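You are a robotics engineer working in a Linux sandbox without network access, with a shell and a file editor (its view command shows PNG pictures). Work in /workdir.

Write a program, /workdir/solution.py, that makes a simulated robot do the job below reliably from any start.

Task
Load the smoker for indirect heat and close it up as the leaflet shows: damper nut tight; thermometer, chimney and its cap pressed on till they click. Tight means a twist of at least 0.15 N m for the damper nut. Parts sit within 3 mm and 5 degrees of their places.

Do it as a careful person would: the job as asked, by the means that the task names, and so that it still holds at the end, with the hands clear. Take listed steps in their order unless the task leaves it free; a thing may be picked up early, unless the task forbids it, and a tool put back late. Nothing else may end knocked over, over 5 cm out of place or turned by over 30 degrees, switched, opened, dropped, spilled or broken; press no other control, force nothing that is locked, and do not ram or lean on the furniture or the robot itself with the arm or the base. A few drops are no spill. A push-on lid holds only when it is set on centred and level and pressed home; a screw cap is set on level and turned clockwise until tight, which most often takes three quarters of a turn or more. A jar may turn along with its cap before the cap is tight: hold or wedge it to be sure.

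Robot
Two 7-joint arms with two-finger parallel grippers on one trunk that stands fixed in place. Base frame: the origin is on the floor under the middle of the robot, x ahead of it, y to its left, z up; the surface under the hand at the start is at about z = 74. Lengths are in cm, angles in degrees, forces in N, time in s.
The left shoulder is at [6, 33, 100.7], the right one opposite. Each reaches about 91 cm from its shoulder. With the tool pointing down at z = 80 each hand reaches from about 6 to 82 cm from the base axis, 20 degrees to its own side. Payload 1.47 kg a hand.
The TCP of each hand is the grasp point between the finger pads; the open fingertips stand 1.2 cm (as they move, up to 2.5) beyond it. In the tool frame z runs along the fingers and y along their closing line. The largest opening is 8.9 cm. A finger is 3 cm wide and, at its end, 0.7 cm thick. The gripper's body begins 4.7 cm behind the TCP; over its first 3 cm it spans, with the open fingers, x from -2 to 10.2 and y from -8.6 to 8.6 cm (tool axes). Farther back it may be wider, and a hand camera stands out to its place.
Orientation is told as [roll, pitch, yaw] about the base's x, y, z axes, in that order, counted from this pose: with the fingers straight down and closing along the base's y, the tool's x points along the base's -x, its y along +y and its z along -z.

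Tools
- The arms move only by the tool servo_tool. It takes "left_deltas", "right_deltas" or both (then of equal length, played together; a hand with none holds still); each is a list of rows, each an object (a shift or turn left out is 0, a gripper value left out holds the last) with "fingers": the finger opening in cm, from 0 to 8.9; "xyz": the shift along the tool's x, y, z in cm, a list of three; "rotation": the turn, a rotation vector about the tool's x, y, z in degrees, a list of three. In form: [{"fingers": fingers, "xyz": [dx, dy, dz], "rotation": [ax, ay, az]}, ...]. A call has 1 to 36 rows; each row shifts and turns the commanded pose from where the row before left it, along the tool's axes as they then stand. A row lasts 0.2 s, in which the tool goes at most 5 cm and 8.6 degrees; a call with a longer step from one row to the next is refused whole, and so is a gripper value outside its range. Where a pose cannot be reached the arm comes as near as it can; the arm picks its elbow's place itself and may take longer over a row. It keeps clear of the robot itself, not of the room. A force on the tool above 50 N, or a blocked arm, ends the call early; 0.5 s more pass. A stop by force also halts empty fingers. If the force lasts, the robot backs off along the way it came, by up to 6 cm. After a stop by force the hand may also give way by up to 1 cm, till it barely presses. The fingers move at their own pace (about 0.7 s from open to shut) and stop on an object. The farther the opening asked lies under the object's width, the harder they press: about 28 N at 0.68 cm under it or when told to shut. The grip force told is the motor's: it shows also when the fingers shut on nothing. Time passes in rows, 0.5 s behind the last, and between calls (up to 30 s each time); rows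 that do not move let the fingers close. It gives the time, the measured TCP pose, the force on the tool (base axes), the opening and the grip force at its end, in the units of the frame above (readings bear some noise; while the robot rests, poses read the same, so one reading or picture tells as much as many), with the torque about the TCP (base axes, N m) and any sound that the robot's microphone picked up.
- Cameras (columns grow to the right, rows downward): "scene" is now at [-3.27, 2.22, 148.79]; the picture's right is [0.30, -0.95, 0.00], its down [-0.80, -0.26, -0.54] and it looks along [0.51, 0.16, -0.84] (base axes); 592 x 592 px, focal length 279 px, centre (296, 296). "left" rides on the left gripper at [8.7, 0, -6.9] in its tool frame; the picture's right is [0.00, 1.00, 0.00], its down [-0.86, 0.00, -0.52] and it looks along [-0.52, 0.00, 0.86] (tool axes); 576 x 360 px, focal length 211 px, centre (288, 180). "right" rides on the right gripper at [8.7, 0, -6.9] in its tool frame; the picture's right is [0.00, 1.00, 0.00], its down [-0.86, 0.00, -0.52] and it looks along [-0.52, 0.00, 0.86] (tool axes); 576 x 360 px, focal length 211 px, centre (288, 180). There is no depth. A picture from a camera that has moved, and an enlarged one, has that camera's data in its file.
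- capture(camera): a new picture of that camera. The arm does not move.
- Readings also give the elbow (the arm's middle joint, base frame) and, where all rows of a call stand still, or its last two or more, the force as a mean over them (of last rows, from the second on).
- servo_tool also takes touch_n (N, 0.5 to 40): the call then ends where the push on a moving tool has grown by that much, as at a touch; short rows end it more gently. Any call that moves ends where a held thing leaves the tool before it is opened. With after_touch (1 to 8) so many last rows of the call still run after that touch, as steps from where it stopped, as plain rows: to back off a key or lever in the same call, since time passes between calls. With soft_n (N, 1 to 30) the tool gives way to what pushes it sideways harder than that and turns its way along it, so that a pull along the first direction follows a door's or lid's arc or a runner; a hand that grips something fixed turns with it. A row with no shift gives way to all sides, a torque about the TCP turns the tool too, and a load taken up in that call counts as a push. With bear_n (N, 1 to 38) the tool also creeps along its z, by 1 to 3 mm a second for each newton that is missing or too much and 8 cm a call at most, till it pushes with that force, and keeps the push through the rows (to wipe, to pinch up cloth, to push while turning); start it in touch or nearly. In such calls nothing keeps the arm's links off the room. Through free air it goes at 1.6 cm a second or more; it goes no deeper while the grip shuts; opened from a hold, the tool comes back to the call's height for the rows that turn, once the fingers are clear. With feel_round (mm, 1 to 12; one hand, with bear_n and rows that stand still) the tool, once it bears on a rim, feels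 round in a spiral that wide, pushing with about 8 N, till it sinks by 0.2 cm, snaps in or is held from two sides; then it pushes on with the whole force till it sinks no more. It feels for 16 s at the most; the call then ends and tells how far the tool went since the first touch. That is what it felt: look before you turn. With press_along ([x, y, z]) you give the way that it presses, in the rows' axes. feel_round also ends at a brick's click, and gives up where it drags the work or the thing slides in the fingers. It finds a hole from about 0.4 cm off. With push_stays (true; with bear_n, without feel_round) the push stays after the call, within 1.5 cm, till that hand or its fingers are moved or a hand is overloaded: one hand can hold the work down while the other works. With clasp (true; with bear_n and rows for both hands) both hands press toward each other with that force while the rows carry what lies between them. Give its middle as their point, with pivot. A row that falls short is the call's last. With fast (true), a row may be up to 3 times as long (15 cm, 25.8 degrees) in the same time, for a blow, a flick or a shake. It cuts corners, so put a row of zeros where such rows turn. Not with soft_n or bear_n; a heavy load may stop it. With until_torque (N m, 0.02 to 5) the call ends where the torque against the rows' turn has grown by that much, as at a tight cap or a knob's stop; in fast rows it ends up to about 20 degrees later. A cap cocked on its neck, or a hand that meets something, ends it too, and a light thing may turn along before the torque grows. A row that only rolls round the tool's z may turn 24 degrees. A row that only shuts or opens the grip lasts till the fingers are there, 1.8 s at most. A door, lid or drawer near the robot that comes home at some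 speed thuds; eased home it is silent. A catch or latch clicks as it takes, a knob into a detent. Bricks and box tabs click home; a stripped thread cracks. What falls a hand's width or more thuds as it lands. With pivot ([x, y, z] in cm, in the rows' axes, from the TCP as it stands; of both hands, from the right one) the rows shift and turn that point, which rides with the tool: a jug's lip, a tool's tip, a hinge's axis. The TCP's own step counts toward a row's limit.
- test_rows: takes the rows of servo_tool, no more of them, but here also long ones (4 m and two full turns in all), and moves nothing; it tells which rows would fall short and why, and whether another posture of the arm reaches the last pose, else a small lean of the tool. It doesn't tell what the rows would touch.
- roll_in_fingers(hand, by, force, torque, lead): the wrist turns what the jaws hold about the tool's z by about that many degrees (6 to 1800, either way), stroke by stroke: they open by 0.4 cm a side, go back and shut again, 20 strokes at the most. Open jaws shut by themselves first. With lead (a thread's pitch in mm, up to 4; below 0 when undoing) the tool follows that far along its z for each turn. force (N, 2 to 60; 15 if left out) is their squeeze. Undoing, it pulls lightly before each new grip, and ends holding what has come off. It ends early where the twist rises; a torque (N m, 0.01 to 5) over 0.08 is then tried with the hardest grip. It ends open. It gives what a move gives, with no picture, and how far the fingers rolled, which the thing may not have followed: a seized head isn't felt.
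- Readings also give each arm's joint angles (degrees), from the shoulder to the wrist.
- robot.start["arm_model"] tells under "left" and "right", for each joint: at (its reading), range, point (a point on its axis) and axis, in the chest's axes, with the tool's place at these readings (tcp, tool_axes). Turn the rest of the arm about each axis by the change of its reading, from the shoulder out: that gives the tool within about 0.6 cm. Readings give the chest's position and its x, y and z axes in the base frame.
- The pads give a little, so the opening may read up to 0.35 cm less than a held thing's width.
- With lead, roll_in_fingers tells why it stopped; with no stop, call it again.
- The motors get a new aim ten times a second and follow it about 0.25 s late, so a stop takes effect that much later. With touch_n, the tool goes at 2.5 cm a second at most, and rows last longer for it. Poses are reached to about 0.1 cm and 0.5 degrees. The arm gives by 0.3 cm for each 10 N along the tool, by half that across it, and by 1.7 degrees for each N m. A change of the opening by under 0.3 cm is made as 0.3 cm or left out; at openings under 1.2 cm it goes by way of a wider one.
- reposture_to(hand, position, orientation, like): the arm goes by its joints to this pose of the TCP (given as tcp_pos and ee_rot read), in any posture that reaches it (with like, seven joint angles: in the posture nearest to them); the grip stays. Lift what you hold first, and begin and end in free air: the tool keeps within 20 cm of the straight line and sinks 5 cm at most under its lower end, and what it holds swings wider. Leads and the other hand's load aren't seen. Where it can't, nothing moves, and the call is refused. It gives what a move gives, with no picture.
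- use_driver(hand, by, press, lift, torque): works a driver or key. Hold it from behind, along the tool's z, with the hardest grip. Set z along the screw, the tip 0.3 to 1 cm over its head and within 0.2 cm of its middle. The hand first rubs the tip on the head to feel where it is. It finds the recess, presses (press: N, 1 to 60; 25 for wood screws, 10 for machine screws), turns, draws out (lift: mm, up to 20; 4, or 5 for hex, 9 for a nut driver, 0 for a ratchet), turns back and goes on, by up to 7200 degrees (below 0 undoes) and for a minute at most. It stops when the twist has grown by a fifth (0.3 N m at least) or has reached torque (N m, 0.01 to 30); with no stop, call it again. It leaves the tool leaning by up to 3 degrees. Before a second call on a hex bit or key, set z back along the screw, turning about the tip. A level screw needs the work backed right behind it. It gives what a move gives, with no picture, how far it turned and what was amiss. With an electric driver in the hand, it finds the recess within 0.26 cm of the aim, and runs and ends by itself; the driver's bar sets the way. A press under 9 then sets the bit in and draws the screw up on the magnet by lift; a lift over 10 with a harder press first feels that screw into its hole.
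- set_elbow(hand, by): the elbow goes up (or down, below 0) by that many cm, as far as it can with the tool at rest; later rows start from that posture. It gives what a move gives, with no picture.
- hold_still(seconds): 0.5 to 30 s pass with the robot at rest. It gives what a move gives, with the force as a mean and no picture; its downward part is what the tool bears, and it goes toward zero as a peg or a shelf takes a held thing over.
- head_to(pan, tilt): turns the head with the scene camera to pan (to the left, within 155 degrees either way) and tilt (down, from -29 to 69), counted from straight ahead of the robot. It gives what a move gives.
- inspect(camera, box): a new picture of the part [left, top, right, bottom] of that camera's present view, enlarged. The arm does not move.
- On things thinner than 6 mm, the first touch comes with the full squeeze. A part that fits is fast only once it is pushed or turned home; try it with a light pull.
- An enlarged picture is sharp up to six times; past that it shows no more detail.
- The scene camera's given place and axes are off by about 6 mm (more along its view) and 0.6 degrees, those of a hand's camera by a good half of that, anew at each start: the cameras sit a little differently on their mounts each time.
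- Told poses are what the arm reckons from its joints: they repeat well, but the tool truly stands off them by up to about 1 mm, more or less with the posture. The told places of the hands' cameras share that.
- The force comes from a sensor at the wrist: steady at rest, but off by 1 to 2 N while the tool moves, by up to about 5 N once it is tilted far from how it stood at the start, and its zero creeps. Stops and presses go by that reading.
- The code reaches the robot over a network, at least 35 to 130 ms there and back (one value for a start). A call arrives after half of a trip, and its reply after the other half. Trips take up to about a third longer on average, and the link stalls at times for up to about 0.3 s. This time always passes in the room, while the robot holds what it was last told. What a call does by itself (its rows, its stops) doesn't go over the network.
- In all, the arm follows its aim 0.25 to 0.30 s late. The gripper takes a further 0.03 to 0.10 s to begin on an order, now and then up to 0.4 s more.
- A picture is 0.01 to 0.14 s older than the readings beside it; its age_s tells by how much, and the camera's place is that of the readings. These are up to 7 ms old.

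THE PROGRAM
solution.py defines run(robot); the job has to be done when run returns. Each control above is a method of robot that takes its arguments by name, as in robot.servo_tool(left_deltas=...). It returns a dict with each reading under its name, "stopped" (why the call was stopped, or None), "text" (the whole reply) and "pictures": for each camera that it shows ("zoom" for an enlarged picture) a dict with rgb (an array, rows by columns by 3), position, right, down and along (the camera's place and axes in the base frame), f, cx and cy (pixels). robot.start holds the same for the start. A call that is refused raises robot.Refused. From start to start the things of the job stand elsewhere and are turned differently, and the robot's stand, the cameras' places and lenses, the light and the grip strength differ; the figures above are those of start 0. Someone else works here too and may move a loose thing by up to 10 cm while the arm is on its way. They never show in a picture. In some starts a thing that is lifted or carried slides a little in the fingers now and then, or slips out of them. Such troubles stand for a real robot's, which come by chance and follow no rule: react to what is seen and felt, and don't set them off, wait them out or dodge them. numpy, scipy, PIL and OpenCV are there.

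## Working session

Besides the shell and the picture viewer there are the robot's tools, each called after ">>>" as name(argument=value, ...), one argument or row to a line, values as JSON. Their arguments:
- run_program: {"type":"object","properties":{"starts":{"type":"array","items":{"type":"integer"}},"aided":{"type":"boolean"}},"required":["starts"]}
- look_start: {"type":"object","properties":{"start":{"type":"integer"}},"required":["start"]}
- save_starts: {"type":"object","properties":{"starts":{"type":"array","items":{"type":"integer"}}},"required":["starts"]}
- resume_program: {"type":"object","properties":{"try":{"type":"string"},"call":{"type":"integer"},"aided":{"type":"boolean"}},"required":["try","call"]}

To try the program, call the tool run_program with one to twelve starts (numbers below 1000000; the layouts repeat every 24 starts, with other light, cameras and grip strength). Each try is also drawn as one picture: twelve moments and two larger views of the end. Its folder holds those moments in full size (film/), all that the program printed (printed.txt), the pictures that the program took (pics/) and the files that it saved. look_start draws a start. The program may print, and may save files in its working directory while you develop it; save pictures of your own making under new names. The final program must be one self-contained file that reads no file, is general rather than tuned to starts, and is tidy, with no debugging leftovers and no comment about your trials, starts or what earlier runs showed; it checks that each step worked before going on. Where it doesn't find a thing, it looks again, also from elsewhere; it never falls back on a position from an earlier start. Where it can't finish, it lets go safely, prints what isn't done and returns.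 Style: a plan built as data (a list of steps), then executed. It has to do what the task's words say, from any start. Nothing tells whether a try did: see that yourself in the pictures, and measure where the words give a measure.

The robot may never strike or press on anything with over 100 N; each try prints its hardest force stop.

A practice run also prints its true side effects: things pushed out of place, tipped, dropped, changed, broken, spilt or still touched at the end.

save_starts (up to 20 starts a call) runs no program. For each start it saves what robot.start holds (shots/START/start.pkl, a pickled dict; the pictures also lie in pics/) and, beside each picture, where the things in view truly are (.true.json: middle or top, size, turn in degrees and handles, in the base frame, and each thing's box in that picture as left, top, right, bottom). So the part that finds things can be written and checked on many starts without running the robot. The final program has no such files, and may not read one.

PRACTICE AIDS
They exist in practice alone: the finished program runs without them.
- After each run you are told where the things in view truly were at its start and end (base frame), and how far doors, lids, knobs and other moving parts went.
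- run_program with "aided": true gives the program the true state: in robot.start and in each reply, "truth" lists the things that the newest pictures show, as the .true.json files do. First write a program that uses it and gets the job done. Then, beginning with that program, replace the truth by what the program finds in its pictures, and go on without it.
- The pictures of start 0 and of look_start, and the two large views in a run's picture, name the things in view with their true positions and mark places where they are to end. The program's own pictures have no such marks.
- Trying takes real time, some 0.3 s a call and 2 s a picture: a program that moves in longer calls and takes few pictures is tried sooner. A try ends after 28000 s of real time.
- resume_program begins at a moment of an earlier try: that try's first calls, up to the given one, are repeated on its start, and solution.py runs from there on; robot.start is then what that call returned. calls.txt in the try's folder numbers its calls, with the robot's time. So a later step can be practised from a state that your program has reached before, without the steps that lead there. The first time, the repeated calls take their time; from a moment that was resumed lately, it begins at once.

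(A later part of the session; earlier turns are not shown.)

>>> run_program(
  starts=[14,18,20,21,22,23,1,2],
  aided=true,
)

```text
start 14: the program ran to its end; ended at 16756 s after 10162 calls; force stops 0; side effects: none; picture: runs/035_start14/film.png
truly, at the start (base frame, cm): smoker firebox middle [67.9, 10.2, 80.1], turned -89.0 degrees; charcoal basket middle [42.9, 49.0, 77.0], turned 16.0 degrees; charcoal briquette middle [39.7, 30.1, 75.4], turned -58.0 degrees; charcoal briquette middle [48.0, 9.8, 75.4], turned 80.0 degrees; charcoal briquette middle [39.9, 21.7, 75.4], turned -96.0 degrees; charcoal briquette middle [47.1, 36.3, 75.4], turned -92.0 degrees; charcoal briquette middle [48.0, 29.4, 75.4], turned -93.0 degrees; charcoal briquette middle [49.0, 21.0, 75.4], turned 114.0 degrees; hickory stick middle [40.4, 11.2, 75.2], turned 3.0 degrees; hickory stick middle [54.0, -1.0, 75.2], turned 14.0 degrees; heat baffle middle [47.3, -4.8, 77.2], turned 0.0 degrees; drip pan middle [41.7, -24.3, 76.1], turned -5.0 degrees; cooking grate middle [60.3, -21.8, 75.9], turned -90.0 degrees; peppered brisket piece middle [40.9, -1.8, 76.0], turned -3.0 degrees; smoker lid middle [61.0, 43.8, 79.2], turned -90.0 degrees; vent damper middle [83.3, 2.3, 74.4], turned -72.0 degrees
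truly, at the end (base frame, cm): smoker firebox middle [63.6, 10.3, 80.1], turned -91.0 degrees; charcoal basket middle [64.2, 19.7, 79.9], turned 89.0 degrees; charcoal briquette middle [59.3, 22.4, 78.7], turned -92.0 degrees; charcoal briquette middle [59.2, 17.2, 78.7], turned -91.0 degrees; charcoal briquette middle [69.3, 22.1, 78.7], turned -92.0 degrees; charcoal briquette middle [64.2, 17.1, 78.7], turned 179.0 degrees; charcoal briquette middle [64.3, 22.3, 78.7], turned 178.0 degrees; charcoal briquette middle [69.1, 17.2, 78.7], turned 89.0 degrees; hickory stick middle [64.1, 22.2, 81.3], turned 86.0 degrees; hickory stick middle [64.2, 17.0, 81.3], turned -91.0 degrees; heat baffle middle [64.0, 12.6, 80.1], turned 89.0 degrees; drip pan middle [64.1, 5.4, 79.0], turned -90.0 degrees; cooking grate middle [63.7, 12.6, 85.7], turned -91.0 degrees; peppered brisket piece middle [63.8, 5.7, 86.3], turned 91.0 degrees; smoker lid middle [61.0, 43.8, 79.2], turned -90.0 degrees; vent damper middle [40.6, -2.0, 74.4], turned 1.0 degrees

start 18: the program ran to its end; ended at 1840 s after 1110 calls; force stops 0; side effects: none; picture: runs/035_start18/film.png
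truly, at the start (base frame, cm): smoker firebox middle [55.5, 5.6, 80.1], turned -90.0 degrees; charcoal basket middle [39.4, 45.2, 77.0], turned -5.0 degrees; charcoal briquette middle [35.1, 32.1, 75.4], turned -96.0 degrees; charcoal briquette middle [36.0, 22.8, 75.4], turned -94.0 degrees; charcoal briquette middle [33.0, 16.4, 75.4], turned -93.0 degrees; charcoal briquette middle [44.5, 30.5, 75.4], turned -89.0 degrees; charcoal briquette middle [42.1, 23.9, 75.4], turned -85.0 degrees; charcoal briquette middle [40.9, 15.1, 75.4], turned -79.0 degrees; hickory stick middle [34.4, 4.6, 75.2], turned 4.0 degrees; hickory stick middle [41.6, 3.3, 75.2], turned 18.0 degrees; heat baffle middle [41.6, -12.1, 77.2], turned -3.0 degrees; drip pan middle [37.0, -29.7, 76.1], turned 0.0 degrees; cooking grate middle [55.3, -26.8, 75.9], turned -90.0 degrees; peppered brisket piece middle [33.9, -11.1, 76.0], turned 0.0 degrees; smoker lid middle [59.0, 38.6, 79.2], turned -93.0 degrees; grease cup middle [78.1, 38.8, 76.2], turned -43.0 degrees
truly, at the end (base frame, cm): smoker firebox middle [55.5, 5.6, 80.1], turned -90.0 degrees; smoker lid middle [55.5, 7.9, 90.7], turned -90.0 degrees; vent damper middle [55.5, 15.3, 92.1], turned -1.0 degrees; grease cup middle [55.5, -8.4, 80.4], turned 36.0 degrees; damper nut middle [55.5, 15.4, 93.3], turned -68.0 degrees; lid thermometer middle [51.2, 1.4, 93.5], turned -126.0 degrees; chimney pipe middle [59.4, -0.9, 94.3], turned 102.0 degrees; chimney cap middle [59.4, -0.9, 97.8], turned -56.0 degrees

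start 20: the program ran to its end; ended at 867 s after 652 calls; force stops 1, the hardest at 50 N; side effects: none; picture: runs/035_start20/film.png
truly, at the start (base frame, cm): smoker firebox middle [56.6, 0.0, 80.1], turned -89.0 degrees; charcoal basket middle [38.3, 46.7, 77.0], turned -3.0 degrees; charcoal briquette middle [35.1, 30.6, 75.4], turned -68.0 degrees; charcoal briquette middle [34.9, 21.8, 75.4], turned 173.0 degrees; charcoal briquette middle [42.3, 12.3, 75.4], turned -18.0 degrees; charcoal briquette middle [42.5, 29.3, 75.4], turned -81.0 degrees; charcoal briquette middle [42.0, 19.6, 75.4], turned -79.0 degrees; hickory stick middle [35.4, 3.3, 75.2], turned 0.0 degrees; hickory stick middle [43.2, 1.5, 75.2], turned -2.0 degrees; heat baffle middle [43.4, -13.3, 77.2], turned 3.0 degrees; drip pan middle [37.1, -35.2, 76.1], turned 8.0 degrees; cooking grate middle [55.3, -31.8, 75.9], turned -90.0 degrees; peppered brisket piece middle [34.8, -16.6, 76.0], turned -17.0 degrees; smoker lid middle [56.0, 33.8, 79.2], turned -90.0 degrees; vent damper middle [74.0, -20.6, 74.9], turned -54.0 degrees; grease cup middle [81.3, 39.5, 76.2], turned -34.0 degrees
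truly, at the end (base frame, cm): smoker firebox middle [56.6, 0.0, 80.1], turned -89.0 degrees; charcoal basket middle [56.3, 9.7, 79.9], turned -88.0 degrees; charcoal briquette middle [56.2, 12.4, 78.7], turned -90.0 degrees; charcoal briquette middle [51.0, 12.2, 78.7], turned -179.0 degrees; charcoal briquette middle [61.4, 7.3, 78.7], turned 90.0 degrees; charcoal briquette middle [61.2, 12.4, 78.7], turned -90.0 degrees; charcoal briquette middle [56.5, 7.1, 78.7], turned 3.0 degrees; charcoal briquette middle [51.2, 7.0, 78.7], turned 91.0 degrees; hickory stick middle [56.2, 12.2, 81.3], turned 90.0 degrees; hickory stick middle [46.2, 0.0, 75.2], turned 50.0 degrees; heat baffle middle [43.4, -13.3, 77.2], turned 3.0 degrees; drip pan middle [37.1, -35.2, 76.1], turned 8.0 degrees; cooking grate middle [55.3, -31.8, 75.9], turned -90.0 degrees; peppered brisket piece middle [34.8, -16.6, 76.0], turned -17.0 degrees; smoker lid middle [56.0, 33.8, 79.2], turned -90.0 degrees; vent damper middle [74.0, -20.6, 74.9], turned -54.0 degrees

start 21: the program ran to its end; ended at 1732 s after 1082 calls; force stops 0; side effects: none; picture: runs/035_start21/film.png
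truly, at the start (base frame, cm): smoker firebox middle [50.5, 0.6, 80.1], turned -90.0 degrees; charcoal basket middle [32.3, 40.6, 77.0], turned 4.0 degrees; charcoal briquette middle [28.8, 26.4, 75.4], turned -102.0 degrees; charcoal briquette middle [28.6, 19.8, 75.4], turned -96.0 degrees; charcoal briquette middle [29.4, 6.4, 75.4], turned -61.0 degrees; charcoal briquette middle [38.7, 25.7, 75.4], turned -107.0 degrees; charcoal briquette middle [37.1, 18.9, 75.4], turned -85.0 degrees; charcoal briquette middle [36.0, 10.6, 75.4], turned -91.0 degrees; hickory stick middle [27.8, -5.4, 75.2], turned -168.0 degrees; hickory stick middle [35.5, 0.6, 75.2], turned 7.0 degrees; heat baffle middle [37.0, -15.9, 77.2], turned 2.0 degrees; drip pan middle [32.0, -34.7, 76.1], turned 1.0 degrees; cooking grate middle [50.1, -31.8, 75.9], turned -90.0 degrees; peppered brisket piece middle [29.2, -18.8, 76.0], turned 8.0 degrees; smoker lid middle [54.0, 34.4, 79.2], turned -80.0 degrees; vent damper middle [74.7, -5.7, 74.4], turned 75.0 degrees
truly, at the end (base frame, cm): smoker firebox middle [46.7, 0.3, 80.1], turned -91.0 degrees; smoker lid middle [46.7, 2.7, 90.7], turned -91.0 degrees; vent damper middle [46.8, 10.2, 92.1], turned 89.0 degrees; grease cup middle [46.5, -13.7, 80.4], turned -18.0 degrees; damper nut middle [46.8, 10.2, 93.3], turned 82.0 degrees; lid thermometer middle [42.4, -3.9, 93.5], turned 85.0 degrees; chimney pipe middle [50.6, -6.2, 94.3], turned -3.0 degrees; chimney cap middle [50.6, -6.2, 97.8], turned -124.0 degrees; black lead middle [50.0, -57.5, 74.3]

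start 22: the program ran to its end; ended at 1856 s after 1108 calls; force stops 0; side effects: none; picture: runs/035_start22/film.png
truly, at the start (base frame, cm): smoker firebox middle [50.9, 0.0, 80.1], turned -89.0 degrees; charcoal basket middle [31.8, 39.4, 77.0], turned -3.0 degrees; charcoal briquette middle [29.8, 25.8, 75.4], turned -81.0 degrees; charcoal briquette middle [28.0, 19.5, 75.4], turned -91.0 degrees; charcoal briquette middle [27.7, 11.8, 75.4], turned 178.0 degrees; charcoal briquette middle [37.5, 26.0, 75.4], turned -98.0 degrees; charcoal briquette middle [34.2, 18.0, 75.4], turned -91.0 degrees; charcoal briquette middle [36.5, 10.1, 75.4], turned -91.0 degrees; hickory stick middle [32.8, 3.2, 75.2], turned 118.0 degrees; heat baffle middle [37.3, -14.8, 77.2], turned 0.0 degrees; drip pan middle [32.9, -32.8, 76.1], turned 5.0 degrees; cooking grate middle [50.4, -31.5, 75.9], turned -92.0 degrees; peppered brisket piece middle [31.1, -15.6, 76.0], turned 0.0 degrees; smoker lid middle [51.1, 32.5, 79.2], turned -90.0 degrees; vent damper middle [82.5, -31.1, 74.4], turned -127.0 degrees; grease cup middle [66.8, 40.5, 76.2], turned -49.0 degrees
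truly, at the end (base frame, cm): smoker firebox middle [50.9, 0.0, 80.1], turned -89.0 degrees; smoker lid middle [50.8, 2.4, 90.7], turned -89.0 degrees; vent damper middle [50.7, 9.8, 92.1], turned -89.0 degrees; grease cup middle [51.1, -13.9, 80.4], turned -47.0 degrees; damper nut middle [50.7, 9.9, 93.3], turned -79.0 degrees; lid thermometer middle [46.7, -4.3, 93.5], turned 1.0 degrees; chimney pipe middle [54.9, -6.3, 94.3], turned 42.0 degrees; chimney cap middle [54.9, -6.4, 97.9], turned -47.0 degrees; black lead middle [50.0, -57.5, 74.3]

start 23: the program ran to its end; ended at 954 s after 711 calls; force stops 0; side effects: none; picture: runs/035_start23/film.png
truly, at the start (base frame, cm): smoker firebox middle [47.7, 17.7, 80.1], turned -87.0 degrees; charcoal basket middle [27.9, 55.1, 77.0], turned -6.0 degrees; charcoal briquette middle [23.5, 40.5, 75.4], turned 155.0 degrees; charcoal briquette middle [23.3, 32.6, 75.4], turned -88.0 degrees; charcoal briquette middle [25.5, 26.5, 75.4], turned -83.0 degrees; charcoal briquette middle [31.0, 40.7, 75.4], turned -92.0 degrees; charcoal briquette middle [32.7, 34.2, 75.4], turned -63.0 degrees; charcoal briquette middle [32.6, 26.0, 75.4], turned -80.0 degrees; hickory stick middle [22.4, 13.0, 75.2], turned -1.0 degrees; hickory stick middle [30.7, 15.6, 75.2], turned 6.0 degrees; heat baffle middle [31.0, -0.8, 77.2], turned 4.0 degrees; drip pan middle [27.9, -19.3, 76.1], turned 6.0 degrees; cooking grate middle [45.0, -15.4, 75.9], turned -88.0 degrees; peppered brisket piece middle [24.6, -2.6, 76.0], turned 0.0 degrees; smoker lid middle [46.4, 56.6, 79.2], turned -86.0 degrees; vent damper middle [77.0, -7.9, 74.4], turned 149.0 degrees
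truly, at the end (base frame, cm): smoker firebox middle [47.7, 17.7, 80.1], turned -87.0 degrees; charcoal basket middle [47.0, 27.3, 79.9], turned -87.0 degrees; charcoal briquette middle [46.9, 29.9, 78.7], turned 94.0 degrees; charcoal briquette middle [47.2, 24.6, 78.7], turned -86.0 degrees; charcoal briquette middle [41.8, 29.7, 78.7], turned -87.0 degrees; charcoal briquette middle [51.9, 30.1, 78.7], turned -177.0 degrees; charcoal briquette middle [42.2, 24.4, 78.7], turned -176.0 degrees; charcoal briquette middle [52.2, 25.0, 78.7], turned 93.0 degrees; hickory stick middle [46.8, 30.1, 81.3], turned 94.0 degrees; hickory stick middle [47.2, 24.7, 81.3], turned 93.0 degrees; heat baffle middle [31.0, -0.8, 77.2], turned 4.0 degrees; drip pan middle [48.1, 13.1, 79.0], turned 93.0 degrees; cooking grate middle [45.0, -15.4, 75.9], turned -88.0 degrees; peppered brisket piece middle [24.6, -2.6, 76.0], turned 0.0 degrees; smoker lid middle [46.4, 56.6, 79.2], turned -86.0 degrees; vent damper middle [77.0, -7.9, 74.4], turned 149.0 degrees

start 1: the program ran to its end; ended at 1719 s after 1147 calls; force stops 0; side effects: none; picture: runs/035_start1/film.png
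truly, at the start (base frame, cm): smoker firebox middle [55.7, 14.7, 80.1], turned -91.0 degrees; charcoal basket middle [36.4, 57.9, 77.0], turned 17.0 degrees; charcoal briquette middle [37.3, 41.4, 75.4], turned -106.0 degrees; charcoal briquette middle [61.6, 43.0, 75.4], turned 35.0 degrees; charcoal briquette middle [33.4, 26.3, 75.4], turned 100.0 degrees; charcoal briquette middle [53.0, 43.9, 75.4], turned 36.0 degrees; charcoal briquette middle [33.2, 33.5, 75.4], turned -176.0 degrees; charcoal briquette middle [40.5, 25.8, 75.4], turned -82.0 degrees; hickory stick middle [34.8, 14.4, 75.2], turned -16.0 degrees; hickory stick middle [41.4, 16.3, 75.2], turned 7.0 degrees; heat baffle middle [42.3, 0.2, 77.2], turned 0.0 degrees; drip pan middle [36.5, -21.4, 76.1], turned 3.0 degrees; cooking grate middle [55.7, -16.6, 75.9], turned -90.0 degrees; peppered brisket piece middle [35.1, -1.0, 76.0], turned 1.0 degrees; smoker lid middle [60.1, 62.1, 79.2], turned -3.0 degrees; vent damper middle [70.9, 2.9, 74.4], turned -75.0 degrees
truly, at the end (base frame, cm): smoker firebox middle [51.9, 14.9, 80.1], turned -91.0 degrees; smoker lid middle [51.8, 17.1, 90.7], turned -91.0 degrees; vent damper middle [52.0, 24.6, 92.1], turned -91.0 degrees; grease cup middle [51.9, 1.0, 80.4], turned -44.0 degrees; damper nut middle [51.9, 24.6, 93.3], turned 23.0 degrees; lid thermometer middle [47.6, 10.6, 93.5], turned 47.0 degrees; chimney pipe middle [55.7, 8.3, 94.3], turned -103.0 degrees; chimney cap middle [55.7, 8.3, 97.8], turned -52.0 degrees

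start 2: the program ran to its end; ended at 1509 s after 970 calls; force stops 0; side effects: none; picture: runs/035_start2/film.png
truly, at the start (base frame, cm): smoker firebox middle [57.1, 16.5, 80.1], turned -93.0 degrees; charcoal basket middle [33.5, 60.9, 77.0], turned 6.0 degrees; charcoal briquette middle [34.2, 41.5, 75.4], turned -85.0 degrees; charcoal briquette middle [41.3, 33.2, 75.4], turned -97.0 degrees; charcoal briquette middle [35.0, 25.0, 75.4], turned -12.0 degrees; charcoal briquette middle [41.6, 47.7, 75.4], turned -95.0 degrees; charcoal briquette middle [41.3, 40.7, 75.4], turned -136.0 degrees; charcoal briquette middle [41.4, 19.6, 75.4], turned -93.0 degrees; hickory stick middle [32.5, 16.3, 75.2], turned -9.0 degrees; hickory stick middle [43.5, 8.8, 75.2], turned 6.0 degrees; heat baffle middle [37.7, -7.2, 77.2], turned 83.0 degrees; drip pan middle [37.4, -20.0, 76.1], turned 1.0 degrees; cooking grate middle [56.1, -15.9, 75.9], turned -91.0 degrees; peppered brisket piece middle [36.1, 3.7, 76.0], turned -8.0 degrees; smoker lid middle [57.9, 49.8, 79.2], turned -91.0 degrees; vent damper middle [76.3, 7.7, 74.4], turned -162.0 degrees
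truly, at the end (base frame, cm): smoker firebox middle [57.1, 16.5, 80.1], turned -93.0 degrees; charcoal basket middle [57.3, 26.1, 79.9], turned 88.0 degrees; charcoal briquette middle [62.6, 28.4, 78.7], turned -91.0 degrees; charcoal briquette middle [52.0, 23.7, 78.7], turned 177.0 degrees; charcoal briquette middle [57.1, 23.4, 78.7], turned -2.0 degrees; charcoal briquette middle [57.4, 28.7, 78.7], turned -92.0 degrees; charcoal briquette middle [52.5, 29.0, 78.7], turned 178.0 degrees; charcoal briquette middle [62.3, 23.3, 78.7], turned 87.0 degrees; hickory stick middle [57.3, 28.9, 81.3], turned -95.0 degrees; hickory stick middle [57.1, 23.4, 81.3], turned 87.0 degrees; heat baffle middle [57.2, 18.9, 80.1], turned 88.0 degrees; drip pan middle [56.8, 11.8, 79.0], turned 87.0 degrees; cooking grate middle [56.1, -15.9, 75.9], turned -91.0 degrees; peppered brisket piece middle [36.1, 3.7, 76.0], turned -8.0 degrees; smoker lid middle [57.9, 49.8, 79.2], turned -91.0 degrees; vent damper middle [76.3, 7.7, 74.4], turned -162.0 degrees
```

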